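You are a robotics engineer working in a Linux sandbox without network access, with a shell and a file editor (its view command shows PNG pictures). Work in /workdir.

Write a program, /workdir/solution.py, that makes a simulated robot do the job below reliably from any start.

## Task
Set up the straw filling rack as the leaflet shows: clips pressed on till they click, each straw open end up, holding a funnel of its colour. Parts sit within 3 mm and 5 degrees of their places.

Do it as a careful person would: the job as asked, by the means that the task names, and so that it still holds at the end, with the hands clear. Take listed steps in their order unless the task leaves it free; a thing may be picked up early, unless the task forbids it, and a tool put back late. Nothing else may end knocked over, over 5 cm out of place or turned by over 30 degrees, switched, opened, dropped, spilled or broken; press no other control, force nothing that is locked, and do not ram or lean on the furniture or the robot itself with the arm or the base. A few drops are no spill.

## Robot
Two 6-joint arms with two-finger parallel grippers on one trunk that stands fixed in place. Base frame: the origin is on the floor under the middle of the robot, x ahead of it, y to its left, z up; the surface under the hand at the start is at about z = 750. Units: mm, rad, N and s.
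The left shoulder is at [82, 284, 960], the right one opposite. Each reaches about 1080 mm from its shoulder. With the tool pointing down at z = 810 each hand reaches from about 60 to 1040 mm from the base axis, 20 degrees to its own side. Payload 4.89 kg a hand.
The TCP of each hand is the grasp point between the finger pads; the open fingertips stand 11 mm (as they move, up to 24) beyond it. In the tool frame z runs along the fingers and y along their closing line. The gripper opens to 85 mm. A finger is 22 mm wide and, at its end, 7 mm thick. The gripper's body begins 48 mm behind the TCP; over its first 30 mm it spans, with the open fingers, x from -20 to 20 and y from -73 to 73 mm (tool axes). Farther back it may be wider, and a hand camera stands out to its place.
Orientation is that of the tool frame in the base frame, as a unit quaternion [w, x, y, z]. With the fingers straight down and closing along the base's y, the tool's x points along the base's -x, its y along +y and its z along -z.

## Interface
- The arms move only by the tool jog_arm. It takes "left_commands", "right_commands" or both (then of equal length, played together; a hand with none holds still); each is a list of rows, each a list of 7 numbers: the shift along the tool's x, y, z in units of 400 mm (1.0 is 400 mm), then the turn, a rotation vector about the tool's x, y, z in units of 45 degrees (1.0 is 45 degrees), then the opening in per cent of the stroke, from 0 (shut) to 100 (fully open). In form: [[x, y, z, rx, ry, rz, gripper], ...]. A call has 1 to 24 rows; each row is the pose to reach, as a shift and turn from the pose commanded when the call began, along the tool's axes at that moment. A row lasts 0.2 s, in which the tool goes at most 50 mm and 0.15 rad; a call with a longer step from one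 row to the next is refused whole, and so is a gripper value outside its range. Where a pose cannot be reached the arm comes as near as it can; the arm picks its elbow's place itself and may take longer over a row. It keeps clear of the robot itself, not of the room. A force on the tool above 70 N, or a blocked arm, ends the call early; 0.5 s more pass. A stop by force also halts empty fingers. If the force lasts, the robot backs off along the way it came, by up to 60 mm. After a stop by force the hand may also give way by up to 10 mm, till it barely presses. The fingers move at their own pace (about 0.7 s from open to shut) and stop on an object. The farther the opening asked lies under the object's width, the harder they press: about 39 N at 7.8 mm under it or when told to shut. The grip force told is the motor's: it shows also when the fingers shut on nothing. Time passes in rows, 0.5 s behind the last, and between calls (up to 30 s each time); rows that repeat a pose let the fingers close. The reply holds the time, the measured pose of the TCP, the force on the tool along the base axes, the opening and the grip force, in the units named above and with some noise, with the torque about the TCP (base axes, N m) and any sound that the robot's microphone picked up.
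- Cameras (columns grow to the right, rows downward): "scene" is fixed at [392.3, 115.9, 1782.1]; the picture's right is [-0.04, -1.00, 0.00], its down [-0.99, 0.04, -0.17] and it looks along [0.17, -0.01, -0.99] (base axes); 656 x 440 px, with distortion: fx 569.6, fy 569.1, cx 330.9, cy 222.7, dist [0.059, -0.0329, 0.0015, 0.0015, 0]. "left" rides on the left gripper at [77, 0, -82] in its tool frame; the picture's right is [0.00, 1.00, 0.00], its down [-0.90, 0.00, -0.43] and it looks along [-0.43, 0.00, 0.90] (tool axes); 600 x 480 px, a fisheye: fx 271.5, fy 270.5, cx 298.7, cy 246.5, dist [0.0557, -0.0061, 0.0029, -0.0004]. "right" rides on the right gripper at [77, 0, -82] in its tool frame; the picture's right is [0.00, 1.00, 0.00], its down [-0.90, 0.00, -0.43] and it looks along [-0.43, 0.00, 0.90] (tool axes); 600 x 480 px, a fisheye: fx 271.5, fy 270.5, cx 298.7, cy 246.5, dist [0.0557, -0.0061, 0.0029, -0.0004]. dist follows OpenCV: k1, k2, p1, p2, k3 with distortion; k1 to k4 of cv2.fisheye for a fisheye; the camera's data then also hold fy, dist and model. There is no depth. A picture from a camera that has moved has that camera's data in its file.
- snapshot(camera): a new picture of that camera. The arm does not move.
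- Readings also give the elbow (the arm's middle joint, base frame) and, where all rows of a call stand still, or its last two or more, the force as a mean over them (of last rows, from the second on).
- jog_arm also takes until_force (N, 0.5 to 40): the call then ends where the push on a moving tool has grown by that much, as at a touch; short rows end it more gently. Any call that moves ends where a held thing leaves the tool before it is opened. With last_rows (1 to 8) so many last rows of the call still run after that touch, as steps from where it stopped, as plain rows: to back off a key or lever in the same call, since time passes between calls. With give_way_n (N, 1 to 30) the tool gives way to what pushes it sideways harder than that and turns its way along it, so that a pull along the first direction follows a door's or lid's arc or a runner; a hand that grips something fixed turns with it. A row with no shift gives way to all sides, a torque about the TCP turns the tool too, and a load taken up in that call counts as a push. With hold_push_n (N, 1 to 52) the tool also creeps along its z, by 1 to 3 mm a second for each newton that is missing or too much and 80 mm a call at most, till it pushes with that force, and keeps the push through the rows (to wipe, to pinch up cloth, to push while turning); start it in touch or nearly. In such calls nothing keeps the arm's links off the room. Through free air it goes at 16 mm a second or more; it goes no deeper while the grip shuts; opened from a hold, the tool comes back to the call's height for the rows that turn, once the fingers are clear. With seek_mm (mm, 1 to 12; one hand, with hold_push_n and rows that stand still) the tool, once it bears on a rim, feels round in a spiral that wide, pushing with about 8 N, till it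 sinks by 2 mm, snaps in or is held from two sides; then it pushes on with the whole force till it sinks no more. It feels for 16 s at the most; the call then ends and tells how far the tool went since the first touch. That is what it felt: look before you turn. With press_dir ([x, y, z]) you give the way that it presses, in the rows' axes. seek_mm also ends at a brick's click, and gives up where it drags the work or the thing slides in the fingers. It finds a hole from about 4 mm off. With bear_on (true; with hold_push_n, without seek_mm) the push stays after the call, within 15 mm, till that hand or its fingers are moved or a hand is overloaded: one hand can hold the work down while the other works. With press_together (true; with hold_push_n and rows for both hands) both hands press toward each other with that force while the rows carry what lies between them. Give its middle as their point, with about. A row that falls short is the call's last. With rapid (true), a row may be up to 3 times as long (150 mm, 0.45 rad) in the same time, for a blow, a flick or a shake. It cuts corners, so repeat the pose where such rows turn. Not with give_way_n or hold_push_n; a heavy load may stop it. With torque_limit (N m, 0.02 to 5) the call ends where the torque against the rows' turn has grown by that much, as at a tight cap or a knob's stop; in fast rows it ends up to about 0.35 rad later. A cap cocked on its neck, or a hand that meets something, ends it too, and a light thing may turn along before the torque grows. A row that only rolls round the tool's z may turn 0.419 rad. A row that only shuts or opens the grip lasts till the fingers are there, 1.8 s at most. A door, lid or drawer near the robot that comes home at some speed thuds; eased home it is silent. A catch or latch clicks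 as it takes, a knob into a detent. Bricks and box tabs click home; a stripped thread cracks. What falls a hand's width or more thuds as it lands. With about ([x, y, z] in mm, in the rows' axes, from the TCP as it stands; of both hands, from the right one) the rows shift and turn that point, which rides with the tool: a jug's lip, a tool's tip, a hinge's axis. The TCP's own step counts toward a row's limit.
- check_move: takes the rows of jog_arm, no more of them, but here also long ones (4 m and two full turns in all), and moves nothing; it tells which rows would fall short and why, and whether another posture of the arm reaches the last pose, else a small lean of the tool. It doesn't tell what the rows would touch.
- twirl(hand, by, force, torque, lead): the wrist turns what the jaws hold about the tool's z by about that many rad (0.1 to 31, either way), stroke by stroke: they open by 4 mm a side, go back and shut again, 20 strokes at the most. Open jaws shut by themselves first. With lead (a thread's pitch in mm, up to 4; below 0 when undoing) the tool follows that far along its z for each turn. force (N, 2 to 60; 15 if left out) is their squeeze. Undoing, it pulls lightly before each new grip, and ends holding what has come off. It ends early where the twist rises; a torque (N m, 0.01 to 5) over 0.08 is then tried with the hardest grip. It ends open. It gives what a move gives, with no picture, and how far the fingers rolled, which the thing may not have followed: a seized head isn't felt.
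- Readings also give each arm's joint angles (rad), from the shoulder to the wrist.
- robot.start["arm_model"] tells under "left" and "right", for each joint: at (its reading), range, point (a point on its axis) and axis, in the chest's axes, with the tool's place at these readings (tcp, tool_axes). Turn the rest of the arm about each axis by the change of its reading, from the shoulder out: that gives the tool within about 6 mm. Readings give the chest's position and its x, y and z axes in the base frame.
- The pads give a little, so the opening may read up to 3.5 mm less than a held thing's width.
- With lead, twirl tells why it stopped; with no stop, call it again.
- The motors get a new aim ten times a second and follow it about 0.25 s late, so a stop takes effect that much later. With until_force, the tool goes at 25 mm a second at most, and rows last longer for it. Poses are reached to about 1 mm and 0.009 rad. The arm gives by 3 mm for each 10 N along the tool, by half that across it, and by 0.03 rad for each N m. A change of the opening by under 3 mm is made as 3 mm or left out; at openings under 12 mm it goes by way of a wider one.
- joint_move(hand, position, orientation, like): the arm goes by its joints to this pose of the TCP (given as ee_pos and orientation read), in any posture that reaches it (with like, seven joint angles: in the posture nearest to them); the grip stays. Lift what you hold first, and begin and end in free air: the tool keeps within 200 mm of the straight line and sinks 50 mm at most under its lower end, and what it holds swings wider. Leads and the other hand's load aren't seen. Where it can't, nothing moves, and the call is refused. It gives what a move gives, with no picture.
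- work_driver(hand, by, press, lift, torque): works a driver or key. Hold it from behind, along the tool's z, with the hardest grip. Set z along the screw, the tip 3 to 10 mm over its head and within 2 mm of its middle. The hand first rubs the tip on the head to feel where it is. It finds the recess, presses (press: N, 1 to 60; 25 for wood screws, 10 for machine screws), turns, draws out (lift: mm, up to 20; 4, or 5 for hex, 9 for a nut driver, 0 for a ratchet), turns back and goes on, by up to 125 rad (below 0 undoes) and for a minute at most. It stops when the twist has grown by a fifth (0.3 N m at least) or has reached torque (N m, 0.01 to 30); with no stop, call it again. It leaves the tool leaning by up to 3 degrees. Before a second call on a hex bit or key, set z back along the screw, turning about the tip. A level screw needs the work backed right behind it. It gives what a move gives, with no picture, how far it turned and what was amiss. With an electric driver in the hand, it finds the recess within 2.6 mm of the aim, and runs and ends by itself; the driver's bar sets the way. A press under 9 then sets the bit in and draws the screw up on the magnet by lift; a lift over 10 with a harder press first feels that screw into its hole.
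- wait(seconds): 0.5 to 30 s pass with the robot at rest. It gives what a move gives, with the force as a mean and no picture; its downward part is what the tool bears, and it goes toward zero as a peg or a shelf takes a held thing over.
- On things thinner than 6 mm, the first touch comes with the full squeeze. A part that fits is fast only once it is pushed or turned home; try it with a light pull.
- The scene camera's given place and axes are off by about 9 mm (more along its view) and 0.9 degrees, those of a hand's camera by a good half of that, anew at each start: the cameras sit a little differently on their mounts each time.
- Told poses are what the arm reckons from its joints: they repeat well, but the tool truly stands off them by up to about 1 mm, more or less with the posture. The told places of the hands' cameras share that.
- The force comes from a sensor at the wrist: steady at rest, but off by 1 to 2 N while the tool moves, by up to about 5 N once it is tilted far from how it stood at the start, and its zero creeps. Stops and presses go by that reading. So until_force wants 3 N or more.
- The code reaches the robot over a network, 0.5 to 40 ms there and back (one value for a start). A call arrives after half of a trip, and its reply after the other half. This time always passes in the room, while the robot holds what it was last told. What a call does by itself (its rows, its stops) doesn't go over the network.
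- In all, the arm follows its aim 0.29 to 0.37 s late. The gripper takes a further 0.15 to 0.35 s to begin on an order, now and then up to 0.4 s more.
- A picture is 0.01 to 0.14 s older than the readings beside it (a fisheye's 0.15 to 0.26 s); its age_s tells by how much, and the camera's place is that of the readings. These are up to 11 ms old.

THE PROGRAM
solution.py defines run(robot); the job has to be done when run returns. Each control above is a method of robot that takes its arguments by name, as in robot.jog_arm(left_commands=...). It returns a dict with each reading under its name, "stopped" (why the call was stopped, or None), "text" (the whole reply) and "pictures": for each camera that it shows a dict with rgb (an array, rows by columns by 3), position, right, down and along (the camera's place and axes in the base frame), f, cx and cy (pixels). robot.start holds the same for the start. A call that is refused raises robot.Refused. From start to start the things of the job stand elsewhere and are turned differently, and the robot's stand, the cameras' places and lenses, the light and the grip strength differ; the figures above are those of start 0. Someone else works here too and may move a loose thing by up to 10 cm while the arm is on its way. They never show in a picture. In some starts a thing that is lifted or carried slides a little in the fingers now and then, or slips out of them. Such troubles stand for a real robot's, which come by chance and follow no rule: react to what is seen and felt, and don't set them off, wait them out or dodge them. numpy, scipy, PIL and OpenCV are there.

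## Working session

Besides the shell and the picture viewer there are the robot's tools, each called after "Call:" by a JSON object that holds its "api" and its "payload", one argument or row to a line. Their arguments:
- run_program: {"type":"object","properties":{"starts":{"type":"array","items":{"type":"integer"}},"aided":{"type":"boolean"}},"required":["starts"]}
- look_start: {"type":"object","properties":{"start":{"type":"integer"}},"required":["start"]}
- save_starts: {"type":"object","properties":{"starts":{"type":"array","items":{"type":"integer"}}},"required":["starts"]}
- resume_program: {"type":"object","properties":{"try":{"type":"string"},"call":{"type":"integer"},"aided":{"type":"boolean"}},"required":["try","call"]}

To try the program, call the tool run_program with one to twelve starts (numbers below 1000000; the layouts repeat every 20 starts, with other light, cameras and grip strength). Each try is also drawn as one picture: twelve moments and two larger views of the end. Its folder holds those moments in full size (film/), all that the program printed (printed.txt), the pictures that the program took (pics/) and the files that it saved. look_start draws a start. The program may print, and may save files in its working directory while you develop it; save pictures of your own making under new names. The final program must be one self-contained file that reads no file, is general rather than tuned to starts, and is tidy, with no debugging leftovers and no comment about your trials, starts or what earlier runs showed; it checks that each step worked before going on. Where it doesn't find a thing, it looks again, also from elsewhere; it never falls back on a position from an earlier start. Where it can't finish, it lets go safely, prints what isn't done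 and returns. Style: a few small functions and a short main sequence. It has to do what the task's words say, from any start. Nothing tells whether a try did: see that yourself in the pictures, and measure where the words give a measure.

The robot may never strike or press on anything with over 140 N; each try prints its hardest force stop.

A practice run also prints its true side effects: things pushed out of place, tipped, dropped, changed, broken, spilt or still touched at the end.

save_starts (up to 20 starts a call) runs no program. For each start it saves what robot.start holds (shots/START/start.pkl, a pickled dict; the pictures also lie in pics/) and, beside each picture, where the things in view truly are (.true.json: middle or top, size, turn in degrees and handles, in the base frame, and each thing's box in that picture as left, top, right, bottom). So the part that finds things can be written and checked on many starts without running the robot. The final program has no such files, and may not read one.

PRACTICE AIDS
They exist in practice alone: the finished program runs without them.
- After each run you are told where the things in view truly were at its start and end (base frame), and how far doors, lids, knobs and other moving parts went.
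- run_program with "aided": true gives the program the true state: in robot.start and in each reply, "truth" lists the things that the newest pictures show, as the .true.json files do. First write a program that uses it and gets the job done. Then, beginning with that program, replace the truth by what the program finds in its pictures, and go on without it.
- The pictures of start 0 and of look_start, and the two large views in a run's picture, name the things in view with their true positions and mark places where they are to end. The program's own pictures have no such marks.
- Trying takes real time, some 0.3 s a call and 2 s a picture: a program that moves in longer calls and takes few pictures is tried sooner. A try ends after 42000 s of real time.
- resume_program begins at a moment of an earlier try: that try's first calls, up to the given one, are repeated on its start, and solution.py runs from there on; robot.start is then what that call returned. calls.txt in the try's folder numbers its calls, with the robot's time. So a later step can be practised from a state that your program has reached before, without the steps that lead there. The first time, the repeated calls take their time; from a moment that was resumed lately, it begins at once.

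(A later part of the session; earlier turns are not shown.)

```bash
cd /workdir && cat src/b_vision.py
```

```text
# ---------------------------------------------------------------- pictures

COLOURS = ("white", "blue", "red", "yellow", "green", "wood")
TINTS = {"blue": (0.58, 1, 2.2), "red": (3.0, 1, 1.35), "yellow": (0.97, 1, 0.27), "green": (0.46, 1, 0.47)}
GAMMA = 2.2
LIGHT = np.linspace(0, 1, 256, dtype=np.float32) ** GAMMA
AREA = np.array([[200.0, -640.0], [1140.0, 720.0]])


def cells(step):
    """The points of the table's working area, as a grid."""
    x, y = np.meshgrid(*[np.arange(a, b, step) for a, b in AREA.T], indexing="ij")
    return np.stack([x, y, np.full_like(x, TABLE)], -1).astype(np.float32)


def sample(image, pixels, how=cv2.INTER_LINEAR):
    """The image's values at these pixels; bytes count from 0 to 1."""
    values = cv2.remap(image, pixels.astype(np.float32), None, how)
    return values / np.float32(255) if image.dtype == np.uint8 else values


class Camera:
    """What is learnt of a hand camera: how it sits on its mount, and how it shows the wood."""

    def __init__(self):
        self.error, self.wood = np.eye(4), None


class View:
    """A picture of a hand camera, with its pixels sorted by colour."""

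    def __init__(self, picture, camera, tool, opening):
        self.lens, self.camera, self.tool, self.opening = picture, camera, tool, opening
        self.rgb = np.ascontiguousarray(picture["rgb"], np.uint8)
        self.told = frame(np.c_[picture["right"], picture["down"], picture["along"]], picture["position"])
        self.mask_gripper()
        self.colours = self.sort_colours()

    @property
    def pose(self):
        return self.told @ self.camera.error

    def project(self, points):
        q = apply(inv(self.pose).astype(points.dtype), points)
        radius = np.hypot(q[..., 0], q[..., 1]) + 1e-6
        theta = np.minimum(np.arctan2(radius, q[..., 2]), 1.7)
        k1, k2, k3, k4 = map(float, self.lens["dist"][:4])
        t2 = theta * theta
        scale = theta * (1 + t2 * (k1 + t2 * (k2 + t2 * (k3 + t2 * k4)))) / radius
        return np.stack([self.lens["f"] * scale * q[..., 0] + self.lens["cx"] - 0.5,
                         self.lens["fy"] * scale * q[..., 1] + self.lens["cy"] - 0.5], -1)

    def mask_gripper(self):
        """Marks the pixels that show the room: inside the lens's circle and off the gripper."""
        mask = np.zeros(self.rgb.shape[:2], np.uint8)
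        cv2.circle(mask, (int(self.lens["cx"]), int(self.lens["cy"])), int(1.17 * self.lens["f"]), 255, -1)
        for solid in gripper(self.opening)[:-2]:
            outline = self.project(apply(self.tool, np.array([e[0] for e in solid.rim + solid.edges])))
            cv2.fillConvexPoly(mask, cv2.convexHull(outline.round().astype(np.int32)), 0)
        self.clear = cv2.erode(mask, np.ones((5, 5)), borderValue=0)

    def without(self, part):
        """This view with the held part, if there is one, blanked out."""
        if part:
            outline = cv2.convexHull(self.project(apply(part.pose, part.shape.skin[::5])).round().astype(np.int32))
            covered = cv2.dilate(cv2.fillConvexPoly(np.zeros_like(self.clear), outline, 1), np.ones((13, 13))) > 0
            for image in (self.clear, *self.colours.values()):
                image[covered] = 0
        return self

    def sort_colours(self):
        """How well each pixel suits each colour, judged against the colour of the table."""
        log = np.log(cv2.GaussianBlur(self.rgb.astype(np.float32), (0, 0), 0.7) + 4)
        if self.camera.wood is None:
            table = log[(self.clear > 0) & (log[..., 0] > log[..., 2] + 0.3) & (log[..., 1] > 4)]
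            self.camera.wood = np.median(table - table[:, 1:2], 0) + np.median(table[:, 1])
        r, g, b = np.moveaxis(log - self.camera.wood, -1, 0)
        u, v = r - g, b - g
        wood = (abs(u + 0.4 * v) < 0.07) & (v > -0.25) & (v < 0.11) & (g > -1.0)
        light = g - np.median(g[wood & (self.clear > 0)]) if wood.mean() > 0.05 else g
        maps = (ramp(v, 0.08, 0.16) * ramp(v, 0.6, 0.5) * ramp(abs(u + 0.15), 0.3, 0.2) * ramp(light, -0.3, -0.1),
                ramp(v - u, 0.75, 0.95) * ramp(v, 0.4, 0.5), ramp(u, 0.15, 0.45) * ramp(v, -0.25, -0.1),
                ramp(v, -0.2, -0.45) * ramp(abs(u), 0.3, 0.2), ramp(u, -0.22, -0.42) * ramp(v, 0.08, -0.17), wood)
        return {name: (m * self.clear).astype(np.uint8) for name, m in zip(COLOURS, maps)}


# ---------------------------------------------------------------- measuring by edges

def visible_edges(part, view, others):
    """The edge samples of part that view should show: points, directions, ways out, on the outline?"""
    shape, eye = part.shape, view.pose[:3, 3]
    point, along, one, two = np.moveaxis(shape.edges @ part.pose[:3, :3].T, 1, 0)
    point = point + part.pose[:3, 3]
    ray = unit(eye - point)
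    facing = np.c_[dot(one, ray), dot(two, ray)]
    crease = facing.min(1) > 0
    swap = np.where(crease, two[:, 2] > one[:, 2] + 0.3, facing[:, 0] <= 0) & ~shape.on_hole
    out = unit(np.cross(along, ray))
    out *= np.sign(dot(out, np.where(swap[:, None], one, two)))[:, None]
    worn = point + shape.bevel * ~shape.on_hole[:, None] * (np.where(crease[:, None], unit(one + two), out) - one - two)
    if part.colour == "white":
        keep = np.where(swap, facing[:, 1], facing[:, 0]) > 0.15
    else:
        keep = np.where(crease, (facing.min(1) > 0.3) & (not shape.round), facing.max(1) > 0)
    keep = np.where(shape.on_hole, (facing[:, 0] > 0.3) & ~(crease & shape.round), keep)
    keep &= sample(view.clear, view.project(point)[None])[0] > 0.9
    if point[:, 2].min() < TABLE + 28 and point[:, 2].max() > TABLE + 100:
        keep &= point[:, 2] > TABLE + 36                    # a tall part's foot sits in something
    point, worn, along, out, hole = point[keep], worn[keep], along[keep], out[keep], shape.on_hole[keep]
    if not len(point):
        return point, along, out, hole
    outline = np.isinf(part.entry(eye, point + 0.4 * out))
    keep = (part.entry(eye, point + 0.1 * out) > 0.995) & (outline | hole | (not shape.round))
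    for other in others:
        for side in (-1.0, 1.5):
            keep &= other.entry(eye, point + side * out) > 0.99
    return worn[keep], along[keep], out[keep], outline[keep]


def find_edges(part, view, others, reach):
    """Searches across the part's edges, reach pixels each way.

    Gives the edges' points, their normals in the picture and the pixels where they
    were found, and the number of edge samples that should be in view.
    """
    point, along, out, outline = visible_edges(part, view, others)
    if not len(point):
        return point, np.zeros((0, 2)), np.zeros((0, 2)), 0
    pixel = view.project(point)
    tangent = unit(view.project(point + 0.1 * along) - pixel)
    normal = tangent[:, ::-1] * [1, -1]
    normal *= np.sign(dot(normal, view.project(point + 0.1 * out) - pixel))[:, None]
    steps = np.arange(-reach - 2, reach + 2.1, 0.5)
    line = pixel[:, None] + steps[:, None] * normal[:, None]
    image = cv2.LUT(view.rgb, LIGHT)
    light = np.mean([sample(image, line + k * tangent[:, None], cv2.INTER_CUBIC) for k in (-1, 0, 1)], 0)
    slope = ndimage.gaussian_filter1d(light, 1.4, axis=1, order=1, mode="nearest")
    if part.colour in TINTS:
        tint = unit((np.exp(view.camera.wood) * TINTS[part.colour]) ** GAMMA)
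        glossy = part.shape.round & (abs(along @ part.pose[:3, 2]) > 0.5)
        ignored = np.where(glossy[:, None], unit(np.ones(3)), tint)[:, None]          # glare or shading
        slope -= 0.9 * (dot(slope, ignored) * outline[:, None])[..., None] * ignored
    strength = norm(slope, axis=2)
    deep, within, beyond = (sample(view.colours[part.colour], line[:, 4:-4] + k * normal[:, None]) for k in (-4, -2, 2))
    inside, outside = np.max([deep * part.shape.round, within, beyond * ~outline[:, None]], 0), beyond * outline[:, None]
    before, peak, after = strength[:, 3:-5], strength[:, 4:-4], strength[:, 5:-3]
    contrast = 230 * peak / (abs(light[:, 4:-4]).mean(2) + 0.005) ** 0.55
    merit = (contrast * (contrast > 3.5) * (peak >= before) * (peak > after) * inside * (inside > 0.25)
             * (1 - 0.6 * outside) * np.exp(-(steps[4:-4] / reach) ** 2)
             * (sample(view.clear, line)[:, 4:-4] > 0.9))
    best = np.arange(len(point)), merit.argmax(1)
    a, b, c = before[best], peak[best], after[best]
    offset = steps[4:-4][best[1]] + 0.25 * (c - a) / np.maximum(2 * b - a - c, 1e-9)
    found = merit[best] > 0
    return point[found], normal[found], (pixel + offset[:, None] * normal)[found], len(point)


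def motion_rows(pivot, points, gradient):
    """How the edges move in the picture with shifts and turns in the frame pivot."""
    local = gradient @ pivot[:3, :3]
    return np.c_[local, np.radians(np.cross(apply(inv(pivot), points), local))]


def small_move(six):
    return shift(*six[:3]) @ turn(*six[3:6])


def fit(part, views, slack, others=(), pivot=None, reaches=(5, 2.5, 1.5), camera=None):
    """Moves part till its edges match the views; gives the share of edges that do.

    slack tells how far it may be off: three shifts and three turns, in the frame pivot
    (level and in the part's middle if left out). With camera, that is calibrated too.
    """
    pivot = shift(*part.middle) if pivot is None else pivot
    others = [o for o in others if o is not part]
    start, mount = part.pose, camera.error if camera else None
    stiffness = np.diag(1 / np.r_[slack, 0.1, [5, 5, 5, 1, 1, 1] if camera else []] ** 2)
    idle = part.shape.round * start[:3, 2] @ pivot[:3, :3]
    x, share = np.zeros(len(stiffness)), 0.0
    for reach in reaches:
        back = inv(part.pose)
        edges = [find_edges(part, view, others, reach) for view in views]
        for scale in (0.6, 0.4, 0.25, 0.25):
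            rows, errors = [], []
            for view, (point, normal, found, _) in zip(views, edges):
                point = apply(part.pose @ back, point)
                pixel = view.project(point)
                gradient = np.stack([dot(view.project(point + 0.1 * e) - pixel, normal) * 10 for e in (X, Y, Z)], 1)
                rows.append(np.c_[motion_rows(pivot, point, gradient), np.ones(len(point)),
                                  -motion_rows(view.pose, point, gradient)][:, :len(x)])
                errors.append(dot(found - pixel, normal) - x[6])
            rows, errors = np.concatenate(rows), np.concatenate(errors)
            rows[:, 3:6] -= np.outer(rows[:, 3:6] @ idle, idle)
            weighted = rows.T * min(2, 100 * len(views) / (len(rows) + 1)) / (1 + (errors / (scale * reach)) ** 2)
            x += np.linalg.solve(weighted @ rows + stiffness, weighted @ errors - stiffness @ x)
            part.pose = pivot @ small_move(x) @ inv(pivot) @ start
            if camera:
                camera.error = mount @ small_move(x[7:])
        share = (abs(errors) < 0.9).sum() / max(sum(e[3] for e in edges), 20)
    return share


def best_fit(part, views, starts, others=(), pivot=None):
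    """Fits part from each (pose, slack) and keeps the first result that no other clearly beats."""
    trials = [replace(part, pose=pose) for pose, _ in starts]
    others = [o for o in others if o is not part]
    shares = [fit(trial, views, slack, others, pivot, (9, 5, 2.5, 1.5)) for trial, (_, slack) in zip(trials, starts)]
    share, part.pose = next((s, t.pose) for s, t in zip(shares, trials) if s > max(shares) - 0.1)
    return share


def measure(part, views, others):
    """Fits a part that rests on something, as standing straight if the views allow it."""
    starts = [(part.pose, (3, 3, 3, 5, 5, 5))]
    if part.stands:
        starts.insert(0, (level(part.middle, part.pose[:3, 0]) @ shift(*-part.shape.middle), (3, 3, 2, 0.1, 0.1, 5)))
    return best_fit(part, views, starts, others)


def mark_contrast(part, views, others):
    """How clearly the views show part's marks. Marks out of sight are likelier than missing ones, most of all underneath."""
    light, dark, facing = np.moveaxis(part.shape.marks @ part.pose[:3, :3].T, 1, 0)
    points, contrasts = np.stack([light, dark]) + part.pose[:3, 3], []
    for view in views:
        eye, pixels = view.pose[:3, 3], view.project(points)
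        seen = (dot(facing, unit(eye - points[1])) > 0.3) & (sample(view.clear, pixels).min(0) > 0.9)
        for other in others:
            seen &= other.entry(eye, points[1]) > 0.99
        blue = np.log(sample(view.rgb, pixels)[..., 2] + 0.03)
        contrasts += list((blue[0] - blue[1])[seen])
    return np.percentile(contrasts, 70) if contrasts else 0.15 - 0.02 * facing[:, 2].mean()


# ---------------------------------------------------------------- finding things

class Survey:
    """What the views together show at each point of the space over the table."""

    STEP = 4.0
    LEVELS = np.arange(2.0, 240.0, STEP)

    def __init__(self, views):
        self.views = views
        table = cells(self.STEP)
        self.origin = table[0, 0] + UP * self.LEVELS[0]
        stacks = [np.dstack([*(v.colours[c] for c in COLOURS), v.clear]) for v in views]
        self.votes = np.empty((*table.shape[:2], len(self.LEVELS), len(COLOURS) + 1), np.float16)
        for i, z in enumerate(self.LEVELS):
            self.votes[:, :, i] = sum(sample(stack, v.project(table + np.float32(UP * z))) for v, stack in zip(views, stacks))
        self.wood, self.seen = (self.votes[..., i].astype(np.float32) for i in (-2, -1))
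        free = self.wood > np.clip(0.2 * self.seen, 0.6, 1.6)
        self.heights = np.where(free.any(2), free.argmax(2), len(self.LEVELS)) * self.STEP
        self.in_the_open = ndimage.uniform_filter(free.any(2) * 1.0, 15) > 0.55

    def presence(self, colour, known=()):
        """1 where all views show this colour, 0 where some look through to the table, -1 off the table."""
        share = self.votes[..., COLOURS.index(colour)] / np.maximum(self.seen, 2.5)
        if colour == "white":                               # walls and leaflet are white too
            share = share ** 2.5 * (self.LEVELS < self.heights[..., None] + 26)
        for part in known:
            if part.colour == colour:
                index = (apply(part.pose, part.shape.skin) - self.origin) / self.STEP + 0.5
                for below in range(5):
                    share[tuple(np.clip(index - UP * below, 0, np.array(share.shape) - 1).astype(int).T)] = 0
        return np.where(self.in_the_open[..., None], share * np.exp(-0.6 * self.wood), -1)

    def guesses(self, shape, presence, rest, count):
        """Rough poses, with their merits, in which shape covers its colour and has little of it around."""
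        rng = np.random.default_rng(0)
        seeds = self.origin + np.argwhere(presence > 0.35) * self.STEP
        if not len(seeds):
            return []
        presence = np.pad(presence, 1, constant_values=-1)
        presence[:, :, 0] = presence[:, :, 1] * 0.5
        core = rng.permutation(filled(shape.solids, 2, far=-1))[:120] - shape.middle
        halo = rng.permutation(filled(shape.solids, 3, near=4, far=8))[:400]
        away = unit(halo - shape.skin[[norm(shape.skin - p, axis=1).argmin() for p in halo]])
        halo, corners = halo - shape.middle, shape.corners - shape.middle

        def read(points, axes, centres):
            index = ((points @ axes.transpose(0, 2, 1) + (centres - self.origin)[:, None]) / self.STEP + 1.5).astype(int)
            return presence[tuple(np.moveaxis(np.clip(index, 0, np.array(presence.shape) - 1), -1, 0))]

        def merit(axes, centres, points=400):
            gap = centres[:, 2] + (axes[:, 2] @ corners.T).min(1) - TABLE
            sideways = abs(axes[:, 2] @ away[:points].T) < 0.6
            around = dot(abs(read(halo[:points], axes, centres)), sideways) / (sideways.sum(1) + 0.1)
            unlikely = 0.4 * ramp(gap, 6, 30) + ramp(gap, -2, -30) + 0.4 * norm(axes[:, 2] - rest[2, :3], axis=1)
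            return read(core[:points], axes, centres).mean(1) - around - unlikely

        odds = np.where(abs(seeds[:, 2] + apply(rest, corners)[:, 2].min() - TABLE - 7) < 11, 1, 0.03)
        total = min(40 * len(seeds), 80000)
        centres = rng.choice(seeds, total, p=odds / odds.sum())
        axes = Rotation.from_euler("z", rng.uniform(0, 2 * np.pi, (total, 1))).as_matrix() @ rest[:3, :3]
        rough = [merit(axes[i:i + 5000], centres[i:i + 5000], 30) for i in range(0, total, 5000)]
        best = spread(centres, np.concatenate(rough), 25 * count)
        axes, centres = axes[best], centres[best]
        merits = merit(axes, centres)
        for size in np.geomspace(7, 1, 120):
            twist = rng.normal(0, min(size / norm(corners, axis=1).max(), 0.1), centres.shape) * [0.5, 0.5, 1]
            tried = Rotation.from_rotvec(twist).as_matrix() @ axes, centres + rng.normal(0, size * 0.7, centres.shape)
            new = merit(*tried)
            better = new > merits
            axes[better], centres[better], merits[better] = tried[0][better], tried[1][better], new[better]
        return [(merits[i], frame(axes[i], centres[i]) @ shift(*-shape.middle))
                for i in spread(centres, merits, count) if merits[i] > 0.1]

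    def nearest(self, point):
        """The views that show point from closest by."""
        showing = [v for v in self.views if sample(v.clear, v.project(point)[None, None])[0, 0] > 0.9]
        return sorted(showing, key=lambda v: norm(v.pose[:3, 3] - point))[:7]

    def find(self, shape, colour, count, known=()):
        """Up to count parts of this kind, other than the known ones."""
        rated, presence = [], self.presence(colour, known)
        for rest in shape.rests:
            for merit, pose in self.guesses(shape, presence, rest, 16 if colour == "white" else 6):
                part = Part(shape, colour, pose)
                views = self.nearest(part.middle)
                share = fit(part, views, (5, 5, 5, 10, 10, 10), known, reaches=(8, 6, 4, 2.5, 1.5)) if len(views) > 1 else 0
                if share > 0.4:
                    rated.append((share + merit, part))
        parts = []
        for _, part in sorted(rated, key=lambda pair: -pair[0]):
            if not any(overlap(part, other) for other in (*known, *parts)):
                parts.append(part)
        return parts[:count]

    def spots(self):
        """Points of the table that lie well away from its edges."""
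        inland = ndimage.distance_transform_edt(np.pad(self.in_the_open, 1))[1:-1, 1:-1] * self.STEP > 110
        return cells(self.STEP)[::5, ::5][inland[::5, ::5]]

    def clutter(self, parts):
        """Points on all that stands on the table besides these parts; what is out of sight counts as tall."""
        unseen = ~self.in_the_open
        heights = np.where(unseen, np.minimum(290, 4 * self.STEP * ndimage.distance_transform_edt(unseen)), self.heights)
        heights[ndimage.binary_dilation(unseen, iterations=3) & ~unseen] = 0
        heights[:np.argmax(self.in_the_open.mean(1) > 0.5) + 4] = 0             # in front of the table
        taken = np.zeros(heights.shape, bool)
        for part in parts:
            index = (apply(part.pose, part.shape.skin) - self.origin)[:, :2] / self.STEP + 0.5
            taken[tuple(np.clip(index, 0, np.array(taken.shape) - 1).astype(int).T)] = True
        heights[ndimage.distance_transform_edt(~taken) < 3] = 0
        solid = np.arange(2, 300, self.STEP) < heights[..., None]
        return self.origin + np.argwhere(solid & ~ndimage.binary_erosion(solid, border_value=1)) * self.STEP


def spread(centres, merits, count):
    """The indices of the best poses that lie apart."""
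    merits, chosen = merits.copy(), []
    while len(chosen) < count and merits.max() > -1:
        chosen.append(merits.argmax())
        merits[norm(centres - centres[chosen[-1]], axis=1) < 14] = -1
    return chosen


def overlap(part, other):
    """Do the two take up the same space?"""
    points = apply(inv(other.pose) @ part.pose, part.shape.skin[::7])
    return (np.min([s.distance(points) for s in other.shape.solids], 0) < 1).mean() > 0.3
```

```bash
cd /workdir && cat src/c_arm.py src/d_bench.py
```

```text
# ---------------------------------------------------------------- the arms

class Mishap(Exception):
    """A step did not work out."""


def hand_pose(position, yaw=0.0, pointing=-UP):
    return shift(*position) @ swing(-UP, pointing) @ turn(z=yaw) @ turn(y=180)


def nudged(pose, move, twist):
    """pose, shifted and turned on the spot along the base axes."""
    return frame(turn(*twist)[:3, :3] @ pose[:3, :3], pose[:3, 3] + move)


class Posture:
    """How an arm stands to give the tool this pose."""

    UPPER_ARM, FOREARM, SIDE_STEP, KNUCKLE, HAND = 425.0, 392.0, 134.0, 100.0, 242.0

    def __init__(self, arm, pose):
        wrist = apply(pose, -self.HAND * Z)
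        x, y, _ = wrist - arm.shoulder
        heading = np.arctan2(y, x) + arm.sign * np.arcsin(min(1, self.SIDE_STEP / np.hypot(x, y)))
        across = np.array([-np.sin(heading), np.cos(heading), 0])
        ahead = unit(np.cross(pose[:3, 2], across))
        knuckle = wrist - self.KNUCKLE * ahead
        end = knuckle + arm.sign * self.SIDE_STEP * across
        line, span = unit(end - arm.shoulder), norm(end - arm.shoulder)
        along = min(self.UPPER_ARM, (span ** 2 + self.UPPER_ARM ** 2 - self.FOREARM ** 2) / (2 * span))
        elbow = arm.shoulder + along * line + np.sqrt(self.UPPER_ARM ** 2 - along ** 2) * np.cross(line, across)
        self.joints = np.r_[np.linspace(end, elbow, 6), [wrist, knuckle, (knuckle + end) / 2]]
        self.spare = self.UPPER_ARM + self.FOREARM - 10 - span
        self.roll = np.degrees(np.arctan2(ahead @ pose[:3, 1], -ahead @ pose[:3, 0]))
        self.possible = self.spare > 0 and abs(self.roll) < 160 and x > 200 and abs(across @ pose[:3, 2]) < 0.95
        level = swing(pose[:3, 2], -UP) @ pose
        near = np.degrees(heading) - self.roll
        self.yaw = near + (np.degrees(np.arctan2(-level[1, 0], -level[0, 0])) - near + 180) % 360 - 180


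class Arm:
    """One arm, with its camera and the part that it holds."""

    def __init__(self, robot, side):
        self.robot, self.side, self.sign = robot, side, 1 if side == "left" else -1
        self.shoulder = np.array([60.0, 420.0 * self.sign, 960.0])
        self.home = hand_pose((360, 430 * self.sign, 1160))
        self.camera, self.rng = Camera(), np.random.default_rng(0)
        self.held = self.hold = None
        self.read(robot.start)
        self.aim, self.asked = self.pose, FULLY_OPEN

    @property
    def is_out(self):
        return norm(self.pose - self.home) > 5

    def read(self, reply):
        w, *xyz = reply[f"{self.side}_orientation"]
        self.pose = frame(Rotation.from_quat([*xyz, w]).as_matrix(), reply[f"{self.side}_ee_pos"])
        self.opening, self.squeeze = reply[f"{self.side}_grip_width"], reply[f"{self.side}_gripper_force"]
        self.force, self.text = np.array(reply[f"{self.side}_ft_force"]), reply.get("text", "")
        if self.held:
            self.held.pose = self.pose @ self.hold

    def follow(self, poses, **how):
        """Plays the poses as rows; tells why it stopped early, if it did."""
        for first in range(0, len(poses), 20):
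            batch = poses[first:first + 20]
            rows = [np.r_[step[:3, 3] / 400, rotvec(step) / 45, 100 * self.asked / FULLY_OPEN].tolist()
                    for step in inv(self.aim) @ np.array(batch)]
            try:
                reply = self.robot.jog_arm(**{f"{self.side}_commands": rows}, **how)
            except self.robot.Refused as refusal:
                raise Mishap(f"a move of the {self.side} arm was refused: {refusal}") from refusal
            self.read(reply)
            self.aim = self.pose if reply["stopped"] else batch[-1]
            if self.held and (self.squeeze < 4 or self.opening < self.asked + 0.2 or "left the tool" in self.text):
                lost, self.held = self.held, None
                raise Mishap(f"the {lost} slipped out of the fingers")
            if reply["stopped"]:
                return reply["stopped"]
        move, twist = self.miss()
        self.aim = nudged(self.aim, move - np.clip(move, -0.6, 0.6), twist - np.clip(twist, -0.35, 0.35))
        return None

    def miss(self):
        """How far the tool stands off its aim: a shift and a turn."""
        return self.pose[:3, 3] - self.aim[:3, 3], rotvec(self.pose @ inv(self.aim))

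    def line(self, start, end, step=45.0):
        """Poses from start to end, turning the way that the wrist allows."""
        a, b = (np.r_[pose[:3, 3], Posture(self, pose).yaw, pose[:3, 2]] for pose in (start, end))
        degrees = abs(b[3] - a[3]) + 1.6 * angle(a[4:], b[4:])
        count = int(max(norm(b[:3] - a[:3]), 5.6 * degrees) / step) + 1
        return [hand_pose(p[:3], p[3], p[4:]) for p in np.linspace(a, b, count + 1)[1:]]

    def in_reach(self, pose):
        """pose, drawn toward the shoulder as far as the arm's length demands."""
        while Posture(self, pose).spare < 0:
            pose = shift(*3 * unit(self.shoulder[:2] - pose[:2, 3])) @ pose
        return pose

    def move(self, *corners, step=45.0):
        """Goes through free air, in straight lines, and comes to rest."""
        poses = [pose for a, b in zip((self.aim, *corners), corners) for pose in self.line(a, b, step) + [b]]
        if self.follow(poses + poses[-1:]) or norm(self.pose[:3, 3] - poses[-1][:3, 3]) > 6:
            raise Mishap(f"the {self.side} arm was stopped on its way")

    def creep(self, poses, force=4.0):
        """Follows the poses till the hand touches something; tells whether it did."""
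        return self.follow(poses + poses[-1:], until_force=force) is not None

    def settle(self, target, points):
        """Comes to target anew till these points of the tool's frame stand right over their places."""
        for attempt in range(30):
            detour = shift(z=5) @ target @ small_move(self.rng.choice([-1, 1], 6) * self.rng.uniform(0.7, 1.3, 6)
                                                      * [2.2, 2.2, 0, 1.2, 1.2, 1.2])
            self.follow([detour] * 2 + [target] * 3)
            error = (apply(self.pose, points) - apply(target, points))[:, :2]
            if norm(error, axis=1).max() < 0.25 + 0.012 * attempt:
                return
            self.aim = nudged(self.aim, *0.2 * np.array(self.miss()))

    def set_opening(self, width):
        self.asked = float(np.clip(width, 0, FULLY_OPEN))
        self.follow([self.aim] * 5)

    def look(self):
        picture = self.robot.snapshot(camera=self.side)["pictures"][self.side]
        return View(picture, self.camera, self.pose, self.opening)

    def body(self):
        """Points on the gripper and on what it holds, in the tool's frame."""
        points = gripper_points(round(self.opening))
        return np.r_[points, apply(self.hold, self.held.shape.edges[:, 0])] if self.held else points


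# ---------------------------------------------------------------- the workbench

@dataclass(frozen=True)
class Step:
    """One part of the leaflet, with its place along the base and over the base's foot."""
    shape: Shape
    colour: str
    x: float
    z: float

    def __str__(self):
        return f"{self.colour} {self.shape.name}"


ROW = list(zip(("red", "red", "yellow", "yellow", "green", "green"), WELLS))
LEAFLET = [Step(BAR, "blue", 0, 22), *[Step(UPRIGHT, "white", x, 6) for x in POSTS],
           Step(PLATE, "white", 0, 112), *[Step(CLIP, "blue", x, 120) for x in POSTS],
           *[Step(STRAW, colour, x, 26) for colour, x in ROW], *[Step(FUNNEL, colour, x, 158.3) for colour, x in ROW]]

OVERVIEWS = ((460, 60, 1050, 0), (790, 60, 1060, 0), (820, 300, 1060, -70), (780, 330, 1060, 30),
             (620, 370, 1050, 0), (600, 220, 1050, 80), (460, 300, 1040, -50))
CALIBRATION_VIEWS = ((-130, 15, 320), (-45, -10, 360), (30, 25, 310), (100, 0, 320))


class Bench:
    """The table with what is known to be on it, and the arms over it."""

    def __init__(self, robot):
        self.arms = [Arm(robot, "left"), Arm(robot, "right")]
        self.base, self.mounted, self.loose = None, {}, []
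        self.clutter, self.spots = np.zeros((1, 3)), None

    @property
    def rack(self):
        return [self.base, *self.mounted.values()] if self.base else []

    @property
    def parts(self):
        return self.rack + self.loose

    def at(self, shape, x=0):
        return next(part for step, part in self.mounted.items() if step.shape is shape and step.x == x)

    def on_rack(self, part):
        return (abs(apply(inv(self.base.pose) @ part.pose, part.shape.skin)[:, :2]) < (150, 30)).all(1).any()

    def free_spot(self, part):
        """A point of the table with room around it, in easy reach and near to part."""
        points = self.obstacles(part).data
        room = cKDTree(points[points[:, 2] > TABLE + 8, :2]).query(self.spots[:, :2])[0]
        remote = np.maximum(0, abs(self.spots[:, :2] - (600, 0)) - (140, 330)).sum(1)
        return self.spots[np.argmax(np.minimum(room, 170) - 0.5 * remote - 0.05 * norm(self.spots - part.middle, axis=1))]

    # -- getting about

    def arm_for(self, point):
        """The arm to work over point: the one that is out already, unless the other reaches it much better."""
        over = hand_pose(point + 90 * UP)
        return max(self.arms, key=lambda arm: min(Posture(arm, over).spare, 60) + 30 * arm.is_out)

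    def way_out(self, part):
        """The shifts that take part out of its holder, from under the guide plate, or just up."""
        across, height = apply(inv(self.base.pose) @ part.pose, part.shape.corners).T[1:]
        if self.on_rack(part) and height.max() < 100 and any(p.shape is PLATE for p in self.rack):
            side = np.sign(across.mean())
            return [12 * UP, 12 * UP + side * (45 - (side * across).min()) * self.base.pose[:3, 1]]
        return [max(40, part.shape.travel + 10) * part.pose[:3, 2] if part.stands else 40 * UP]

    def obstacles(self, without):
        return cKDTree(np.concatenate([self.clutter] + [apply(p.pose, p.shape.skin) for p in self.parts if p is not without]))

    def travel(self, arm, target):
        """Takes the hand up, over to target and down, no higher than things are in the way."""
        for other in self.arms:
            if other is not arm and target is not arm.home and other.is_out:
                self.travel(other, other.home)
        obstacles, body = self.obstacles(arm.held), arm.body()
        for level in np.arange(min(arm.aim[2, 3], target[2, 3]), 1260, 15):
            corners = [arm.in_reach(shift(z=max(0, level - end[2, 3])) @ end) for end in (arm.aim, target)]
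            if all(is_free(arm, pose, body, obstacles) for pose in corners[:1] + arm.line(*corners, step=22)):
                return arm.move(*corners, target)
        raise Mishap("there is no free way for the hand")

    def look_from(self, arm, pose):
        """A view from pose, or from as far above it as is safe."""
        obstacles, body, pose = self.obstacles(arm.held), arm.body(), arm.in_reach(pose)
        while not is_free(arm, pose, body, obstacles):
            pose = arm.in_reach(shift(z=10) @ pose)
        self.travel(arm, pose)
        return arm.look().without(arm.held)

    def study(self, arm, tool, points, aside=55):
        """Views of each point from both sides, with the hand turned like tool."""
        distance = max(20, apply(tool, 0 * Z)[2] - apply(tool, arm.body())[:, 2].min()) + 65
        return [self.look_from(arm, frame(tool[:3, :3], point) @ shift(-20, side, -distance))
                for point in points for side in (-aside, aside)]

    # -- taking stock

    def overview(self, jitter):
        views = []
        for arm in sorted(self.arms, key=lambda a: not a.is_out):
            if arm.asked < FULLY_OPEN:
                self.travel(arm, arm.home)
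                arm.set_opening(FULLY_OPEN)
            for place in OVERVIEWS:
                x, y, z, yaw = place + jitter * arm.rng.uniform([-60, -50, 0, -50], [0, 50, 40, 50])
                views.append(self.look_from(arm, hand_pose((x, arm.sign * y, z), arm.sign * yaw)))
        return views

    def calibrate(self):
        """Finds the base and, on its edges, how the cameras sit; gives the views taken."""
        for attempt in range(3):
            views = self.overview(jitter=attempt > 0)
            survey = Survey(views)
            self.clutter = survey.clutter([])
            for _, guess in survey.guesses(BASE, survey.presence("white"), np.eye(4), 1):
                middle = apply(guess, BASE.middle) * [1, 1, 0] + TABLE * UP
                for arm, (yaw, lean, distance) in product(sorted(self.arms, key=lambda a: not a.is_out), CALIBRATION_VIEWS):
                    pose = hand_pose(middle, arm.sign * yaw) @ turn(y=lean) @ shift(0.43 * distance - 77, 0, 70 - 0.9 * distance)
                    views.append(self.look_from(arm, pose))
                base = Part(BASE, "white", level(middle, guess[:3, 0] * -np.sign(guess[1, 0])))
                shares = [fit(base, [v for v in views if v.camera is arm.camera], (10, 10, 1, 0.1, 0.1, 5),
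                              reaches=(14, 8, 4, 2.5, 1.5), camera=arm.camera) for arm in self.arms]
                if min(shares) > 0.8:
                    self.base = base
                    return [View(v.lens, v.camera, v.tool, v.opening) for v in views]
            for arm in self.arms:
                arm.camera = Camera()
        raise Mishap("the base was not found")

    def take_stock(self, views):
        """Finds the rack, the loose parts and whatever else stands about."""
        survey = Survey(views)
        if not self.track_base(survey.nearest(self.base.middle)):
            for base in survey.find(BASE, "white", 1):
                self.carry_rack(min((base.pose @ spin for spin in BASE.spins), key=lambda pose: norm(pose - self.base.pose)))
        self.loose = []
        for (shape, colour), count in Counter((s.shape, s.colour) for s in LEAFLET).items():
            count -= sum(p.shape is shape and p.colour == colour for p in self.parts)
            self.loose += survey.find(shape, colour, count, self.parts) if count else []
        self.clutter, self.spots = survey.clutter(self.parts), survey.spots()

    def carry_rack(self, pose):
        """Notes a new pose of the base, which takes along what stands on it."""
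        change = level(pose[:3, 3], pose[:3, 0]) @ inv(self.base.pose)
        for part in self.rack:
            part.pose = change @ part.pose

    def track_base(self, views):
        """Measures the base anew; tells whether it is still about where it was."""
        base = Part(BASE, "white", self.base.pose)
        found = fit(base, views, (3, 3, 1, 0.01, 0.01, 2), self.rack[1:], reaches=(8, 4, 2.5, 1.5)) > 0.5
        if found:
            self.carry_rack(base.pose)
        return found

    def seat(self, step):
        """The pose in which step's part sits on the rack as it stands, and the parts that bear it."""
        place, along = apply(self.base.pose, (step.x, 0, step.z)), self.base.pose[:3, 0]
        if step.shape is PLATE:
            posts = [self.at(UPRIGHT, x) for x in POSTS]
            middle = (posts[0].top + posts[1].top) / 2
            return level(np.r_[middle[:2], place[2]], posts[1].top - posts[0].top), posts
        if step.shape is STRAW:
            guides = [self.at(BAR), self.at(PLATE)]
            well, hole = (p.top + p.pose[:3, 0] * np.sign(p.pose[:3, 0] @ along) * step.x for p in guides)
            foot = well + (hole - well) * (place - well)[2] / (hole - well)[2]
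            return shift(*foot) @ swing(UP, hole - well) @ level(0 * Z, along), guides[1:]
        if step.shape in (CLIP, FUNNEL):
            post = self.at(UPRIGHT if step.shape is CLIP else STRAW, step.x)
            return level(np.r_[post.top[:2], place[2]], along), [post]
        return level(place, along), []


def clearance(arm, pose, body, obstacles):
    """The gap between obstacles and the arm with this body at pose; 30 at the most."""
    joints = Posture(arm, pose).joints
    return min(30, obstacles.query(apply(pose, body), distance_upper_bound=30)[0].min(),
               obstacles.query(joints, distance_upper_bound=100)[0].min() - 68, joints[:, 2].min() - 68 - TABLE)


def is_free(arm, pose, body, obstacles):
    return apply(pose, body)[:, 2].min() > TABLE + 55 and clearance(arm, pose, body, obstacles) > 20
```

```bash
cd /workdir && cat src/e_job.py
```

```text
# ---------------------------------------------------------------- planning

@dataclass
class Plan:
    """Which arm takes a part by what grip, and the part's poses as it is taken and put."""
    cost: float
    arm: Arm = None
    width: float = None
    grip: np.ndarray = None
    start: np.ndarray = None
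    goal: np.ndarray = None


@lru_cache(None)
def grips(shape):
    """The ways to hold shape, the plainest first: cost, width and the tool's pose in the part's frame."""
    ways, skin = [], shape.skin[::len(shape.skin) // 700 + 1]
    for lean, (rank, (closing, width, pinches, depths)) in product(sorted(range(-168, 181, 12), key=abs), enumerate(shape.grips)):
        pointing, solids = -Y if closing is Z else -Z, gripper(width + 7)
        for (order, pinch), depth in product(enumerate(pinches), depths):
            grip = (frame(np.c_[np.cross(closing, pointing), closing, pointing], pinch)
                    @ turn(y=lean) @ shift(z=depth - fingertip(width)))
            if min(solid.distance(apply(inv(grip), skin)).min() for solid in solids) > 3:
                hidden = ramp(-apply(inv(grip), shape.feet)[:, 0].max(), 0, 80)
                ways.append((0.3 * (rank + order) + (depths[0] - depth) / 3 + hidden, width, grip))
    return ways


def spun(shape, pose, cost=0.0):
    """The poses that leave a part of this shape the same, each with that cost."""
    return [(cost, pose @ spin) for spin in shape.spins]


def best_pose(arm, options, grip, width, rise, obstacles, limit=np.inf):
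    """Of the (cost, pose) options for a part, the one where the hand has it easiest, if that costs less than limit."""
    tools = np.array([pose for _, pose in options]) @ grip
    tilts, body = np.arccos(np.clip(-tools[:, 2, 2], -1, 1)), gripper_points(round(width + FINGER_ROOM))
    costs = np.array([cost for cost, _ in options]) + tilts + tilts ** 2 + 3 * abs(tools[:, 2, 1])
    lowest = tools[:, 2, 3] + (tools[:, 2, :3] @ np.r_[body, gripper_points(round(width))].T).min(1)
    costs[(tilts > 1.4) | (lowest < TABLE + 1.5)] = np.inf
    best = np.inf, None
    for i in np.argsort(costs):
        if costs[i] >= min(best[0], limit):
            break
        postures = [Posture(arm, shift(z=up) @ tools[i]) for up in (0, rise)]
        cost = costs[i] + abs(postures[0].roll) / 500 + ramp(postures[1].spare, 200, 0) ** 2 / 2
        if all(posture.possible for posture in postures) and cost < min(best[0], limit):
            gap = min(clearance(arm, shift(z=up) @ tools[i] @ shift(z=-back), body, obstacles)
                      for back, up in ((0, 0), (25, 0), (45, 25), (45, 70)))
            cost += 3 * ramp(gap, 20, 2) ** 2
            if gap > 2 and cost < min(best[0], limit):
                best = cost, options[i][1]
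    return best


def choose(bench, part, goals):
    """The best plan for bringing part to one of the (cost, pose) goals."""
    shape, obstacles, best = part.shape, bench.obstacles(part), Plan(np.inf)
    for (cost, width, grip), arm in product(grips(shape), bench.arms):
        taking, start = best_pose(arm, spun(shape, part.pose), grip, width, shape.travel + 30, obstacles, best.cost - cost)
        if taking < np.inf:
            putting, goal = best_pose(arm, goals, grip, width, shape.travel + 25, obstacles, best.cost - cost - taking)
            if putting < np.inf:
                best = Plan(cost + taking + putting, arm, width, grip, start, goal)
    return best


# ---------------------------------------------------------------- picking

def inspect(bench, part):
    """Looks at part from four sides, to see which way round it lies."""
    axis = min(part.pose[:3, :3].T, key=lambda v: abs(v[2]))
    arm, yaw = bench.arm_for(part.middle), np.degrees(np.arctan2(axis[1], axis[0])) % 90
    views = [view for a in (yaw, yaw - 90) for view in bench.study(arm, hand_pose(part.middle, a), [part.middle], aside=115)]
    if measure(part, views, bench.parts) < 0.35:
        raise Mishap(f"the {part} is not where it was")
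    part.pose = max((part.pose @ flip for flip in part.shape.flips),
                    key=lambda pose: mark_contrast(replace(part, pose=pose), views, bench.rack))
    measure(part, views, bench.parts)


def pick(bench, part, plan):
    """Measures the part from close by, grips it and lifts it."""
    arm, part.pose = plan.arm, plan.start
    views = bench.study(arm, part.pose @ plan.grip, [apply(part.pose @ plan.grip, 15 * Z)])
    if measure(part, views, bench.parts) < 0.4:
        raise Mishap(f"the {part} is not where it was")
    arm.set_opening(plan.width + FINGER_ROOM)
    bench.travel(arm, arm.in_reach(part.pose @ plan.grip @ shift(z=-45)))
    views.append(arm.look())
    measure(part, views, bench.parts)
    if fit(part, views[-1:], (0.2, 0.2, 0.05, 0.01, 0.01, 0.2), bench.parts) < 0.35:
        raise Mishap(f"the {part} has been moved")
    tool = part.pose @ plan.grip
    arm.move(tool @ shift(z=-28))
    if arm.creep(arm.line(arm.aim, tool, 2.5)) and norm(arm.pose[:3, 3] - tool[:3, 3]) > 3:
        raise Mishap(f"the fingers met something on the way to the {part}")
    arm.set_opening(plan.width - (2.5 if part.shape.round else 8))
    if arm.squeeze < 4 or abs(arm.opening - plan.width) > 4:
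        raise Mishap(f"the fingers missed the {part}")
    arm.held, arm.hold = part, between_pads(inv(arm.pose) @ part.pose, plan.grip)
    arm.move(*[shift(*move) @ arm.aim for move in bench.way_out(part)], step=8)


def between_pads(hold, grip):
    """The part's pose in the tool's frame once the pads have centred it and laid it flat."""
    error = hold @ grip
    return shift(error[0, 3], 0, error[2, 3]) @ turn(y=rotvec(error)[1]) @ inv(grip)


def measure_hold(arm):
    """Sees how the part sits in the fingers now; gives the view taken."""
    part, view, pivot = arm.held, arm.look(), arm.pose @ shift(z=15)
    starts = [(part.pose, (0.4, 0.3, 0.3, 0.15, 0.3, 0.2))]
    starts += [(shift(z=-sunk) @ pivot @ turn(y=swung) @ inv(pivot) @ part.pose, (4, 0.3, 4, 0.5, 6, 0.5))
               for sunk, swung in product((0, 6), (0, -5, 5, -11, 11))]
    if best_fit(part, [view], starts, pivot=pivot) < 0.4:
        raise Mishap(f"the {part} has shifted in the fingers")
    arm.hold = inv(arm.pose) @ part.pose
    return view.without(part)


def fetch(bench, step):
    """Picks up a part for step; gives the arm that holds it."""
    parts = [p for p in bench.loose if p.shape is step.shape and p.colour == step.colour]
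    if not parts:
        raise Mishap(f"no {step} is in sight")
    seats = spun(step.shape, bench.seat(step)[0])
    part = min(parts, key=lambda p: (not bench.on_rack(p), choose(bench, p, seats).cost))
    if len(part.shape.flips) > 1 and not (part.shape is STRAW and part.stands):
        inspect(bench, part)
    plan = choose(bench, part, seats)
    if plan.arm:
        measure_seat(bench, plan.arm, step, plan.goal @ plan.grip)
        pick(bench, part, plan)
        return plan.arm
    plan = choose(bench, part, resting_places(bench, part))
    if not plan.arm:
        raise Mishap(f"the fingers cannot get at the {part}")
    pick(bench, part, plan)
    measure_hold(plan.arm)
    raise Mishap(f"the {part} has to be laid down and gripped anew")


# ---------------------------------------------------------------- placing

def measure_seat(bench, arm, step, tool):
    """Measures the rack around step's place, with the hand upright but turned like tool; gives the views taken."""
    seat, bearers = bench.seat(step)
    views = bench.study(arm, swing(tool[:3, 2], -UP) @ tool, apply(seat, step.shape.feet + Z * step.shape.travel))
    if not bench.track_base(views):
        raise Mishap("the rack is not where it was")
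    for part in bearers:
        measure_mounted(part, views, bench.rack)
    return views


def measure_mounted(part, views, rack):
    """Corrects the pose of a part on the rack if the views show it there; tells whether they do."""
    trial, lean = replace(part), {BAR: 0.1, PLATE: 0.3, FUNNEL: 3}.get(part.shape, 1)
    seen = fit(trial, views, (1, 1, 1, lean, lean, 0.7), [p for p in rack if p is not part], reaches=(8, 4, 2.5, 1.5)) > 0.45
    if seen:
        part.pose = trial.pose
    return seen


def slide_in(arm, shape, seat):
    """Lowers the held part from over its seat, slowly where it may catch; gives the height left."""
    heights = [shape.travel + 3.0]
    while heights[-1] > -4:
        heights.append(heights[-1] - (0.8 if any(-4 < heights[-1] - h < 6 for h in (0, 14, shape.travel)) else 3.5))
    tools = [seat @ shift(z=h) @ inv(arm.hold) for h in heights]
    arm.settle(tools[0], apply(arm.hold, shape.feet))
    arm.creep(tools[1:])
    return (inv(seat) @ arm.held.pose)[2, 3]


def handiest(bench, arm, options):
    """The pose among options in which the held part is best put down."""
    _, pose = best_pose(arm, options, inv(arm.hold), arm.opening, arm.held.shape.travel + 12, bench.obstacles(arm.held))
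    if pose is None:
        raise Mishap(f"the {arm.held} cannot be put down as it is held")
    return pose


def insert(bench, arm, step):
    """Brings the held part over its place and slides it in, feeling around if it catches."""
    shape = step.shape
    measure_hold(arm)
    seat = handiest(bench, arm, spun(shape, bench.seat(step)[0]))
    bench.travel(arm, arm.in_reach(seat @ shift(z=shape.travel + 35) @ inv(arm.hold)))
    entry = np.zeros(2)
    at_entry = True
    for attempt in range(12):
        measure_hold(arm)
        aside = turn(z=137.5 * attempt)[:2, 0] * 0.6 * np.sqrt(attempt)
        entry, lean = (aside, 0 * aside) if at_entry else (entry, 1.5 * aside)
        aim = (handiest(bench, arm, [(0, seat)]) @ shift(*entry, shape.travel)
               @ swing(Z, np.r_[lean, shape.travel]) @ shift(z=-shape.travel))
        above = aim @ shift(z=shape.travel + 8) @ inv(arm.hold)
        arm.move(above, step=8)
        height = slide_in(arm, shape, aim)
        if height < (6 if shape is CLIP else 3):
            return
        at_entry = height > shape.travel - 30
        arm.move(above, step=8)
    raise Mishap(f"the {step} does not go into its place")


def press_home(bench, clip):
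    """Pushes the clip down with the closed fingertips till it clicks."""
    arm, across = bench.arm_for(clip.top), bench.base.pose[:3, 1]
    touch = hand_pose(clip.top + UP * fingertip(0), np.degrees(np.arctan(across[1] / across[0])))
    bench.travel(arm, shift(z=25) @ touch)
    arm.set_opening(0)
    if not arm.creep(arm.line(arm.aim, shift(z=-5) @ touch, 1.6)):
        raise Mishap(f"the {clip} is not on its tab")
    for force in (15, 25, 35, 44, 52, 52):
        arm.follow([arm.aim] * 10, hold_push_n=force)
        if "snap" in arm.text or "click" in arm.text:
            break
    else:
        print(f"the {clip} was pressed hard, but no click was heard")
    arm.follow([shift(z=height) @ arm.aim for height in (5, 10, 20, 35, 50, 50, 50)])
    arm.set_opening(FULLY_OPEN)


def let_go(arm):
    """Opens the fingers and draws them back."""
    arm.held = None
    if arm.squeeze > 2:
        arm.set_opening(arm.opening + FINGER_ROOM)
    arm.move(arm.in_reach(arm.aim @ shift(z=-40)), step=10)


def resting_places(bench, part):
    """The (cost, pose) options for laying part on a free spot of the table; upright is best."""
    shape, spot, options = part.shape, bench.free_spot(part), []
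    for (rank, rest), yaw, fall in product(enumerate([*shape.rests, *shape.flips[1:], part.pose]), range(0, 360, 45), (0, 8)):
        pose = turn(z=yaw) @ frame(rest[:3, :3], 0 * Z) @ shift(*-shape.middle)
        pose = shift(*spot + UP * (fall - apply(pose, shape.corners)[:, 2].min())) @ pose
        options += spun(shape, pose, 4 * rank + 1.5 * fall)[::6 if shape.round else 1]
    return options


def set_down(bench, arm):
    """Lays the held part on a free spot of the table."""
    tool = handiest(bench, arm, resting_places(bench, arm.held)) @ inv(arm.hold)
    bench.travel(arm, shift(z=35) @ tool)
    arm.creep(arm.line(arm.aim, shift(z=-3) @ tool, 1.2))
    let_go(arm)


def misplacement(bench, step, part):
    """How far part is from its place on the base: mm and degrees."""
    error = inv(bench.base.pose @ shift(step.x, 0, step.z)) @ part.pose
    askew = 0 if step.shape.round else angle(abs(error[:3, 0]), X)
    return norm(apply(error, step.shape.middle) - step.shape.middle), max(angle(error[:3, 2], Z), askew)


def is_seated(bench, step):
    """Looks whether step's part sits in its place; it counts as mounted only then."""
    part = bench.mounted[step] = Part(step.shape, step.colour, bench.seat(step)[0])
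    seated, arm = False, bench.arm_for(part.top)
    try:
        seen = measure_mounted(part, measure_seat(bench, arm, step, arm.aim), bench.rack)
        off, askew = misplacement(bench, step, part)
        seated = seen and off < 3 and askew < 5
    finally:
        if not seated:
            del bench.mounted[step]
    return seated


# ---------------------------------------------------------------- the job

def free_hands(bench):
    """Lays down what is held and draws back a hand that is down among the things."""
    for arm in bench.arms:
        if arm.held:
            set_down(bench, arm)
        elif not is_free(arm, arm.pose, arm.body(), bench.obstacles(None)):
            let_go(arm)


def recover(bench, step):
    """Frees the hands and looks at everything anew, step's place too."""
    free_hands(bench)
    bench.mounted.pop(step, None)
    views = bench.overview(jitter=True)
    bench.take_stock(views)
    if is_seated(bench, step):
        bench.take_stock(views)


def mount(bench, step):
    """Puts step's part in its place, unless it is there, and checks that it sits right."""
    if step not in bench.mounted:
        arm = fetch(bench, step)
        insert(bench, arm, step)
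        bench.loose.remove(arm.held)
        bench.mounted[step] = arm.held
        let_go(arm)
    if step.shape is CLIP:
        press_home(bench, bench.mounted[step])
    if not is_seated(bench, step):
        raise Mishap(f"the {step} does not sit right")


def complete(bench, step):
    """Does step, starting over after each mishap; tells whether it got done."""
    for attempt in range(8):
        try:
            if attempt:
                recover(bench, step)
            mount(bench, step)
            return True
        except Mishap as mishap:
            print(mishap)
    return False


def run(robot):
    bench = Bench(robot)
    last_look = [step for step in LEAFLET if step.shape is FUNNEL]
    try:
        bench.take_stock(bench.calibrate())
        for step in LEAFLET + last_look:
            if not complete(bench, step):
                break
        free_hands(bench)
        for arm in bench.arms:
            bench.travel(arm, arm.home)
    except Mishap as mishap:
        print(mishap)
    missing = [str(step) for step in LEAFLET if step not in bench.mounted]
    print("Not in place: " + ", ".join(missing) if missing else "The rack is set up.")
```

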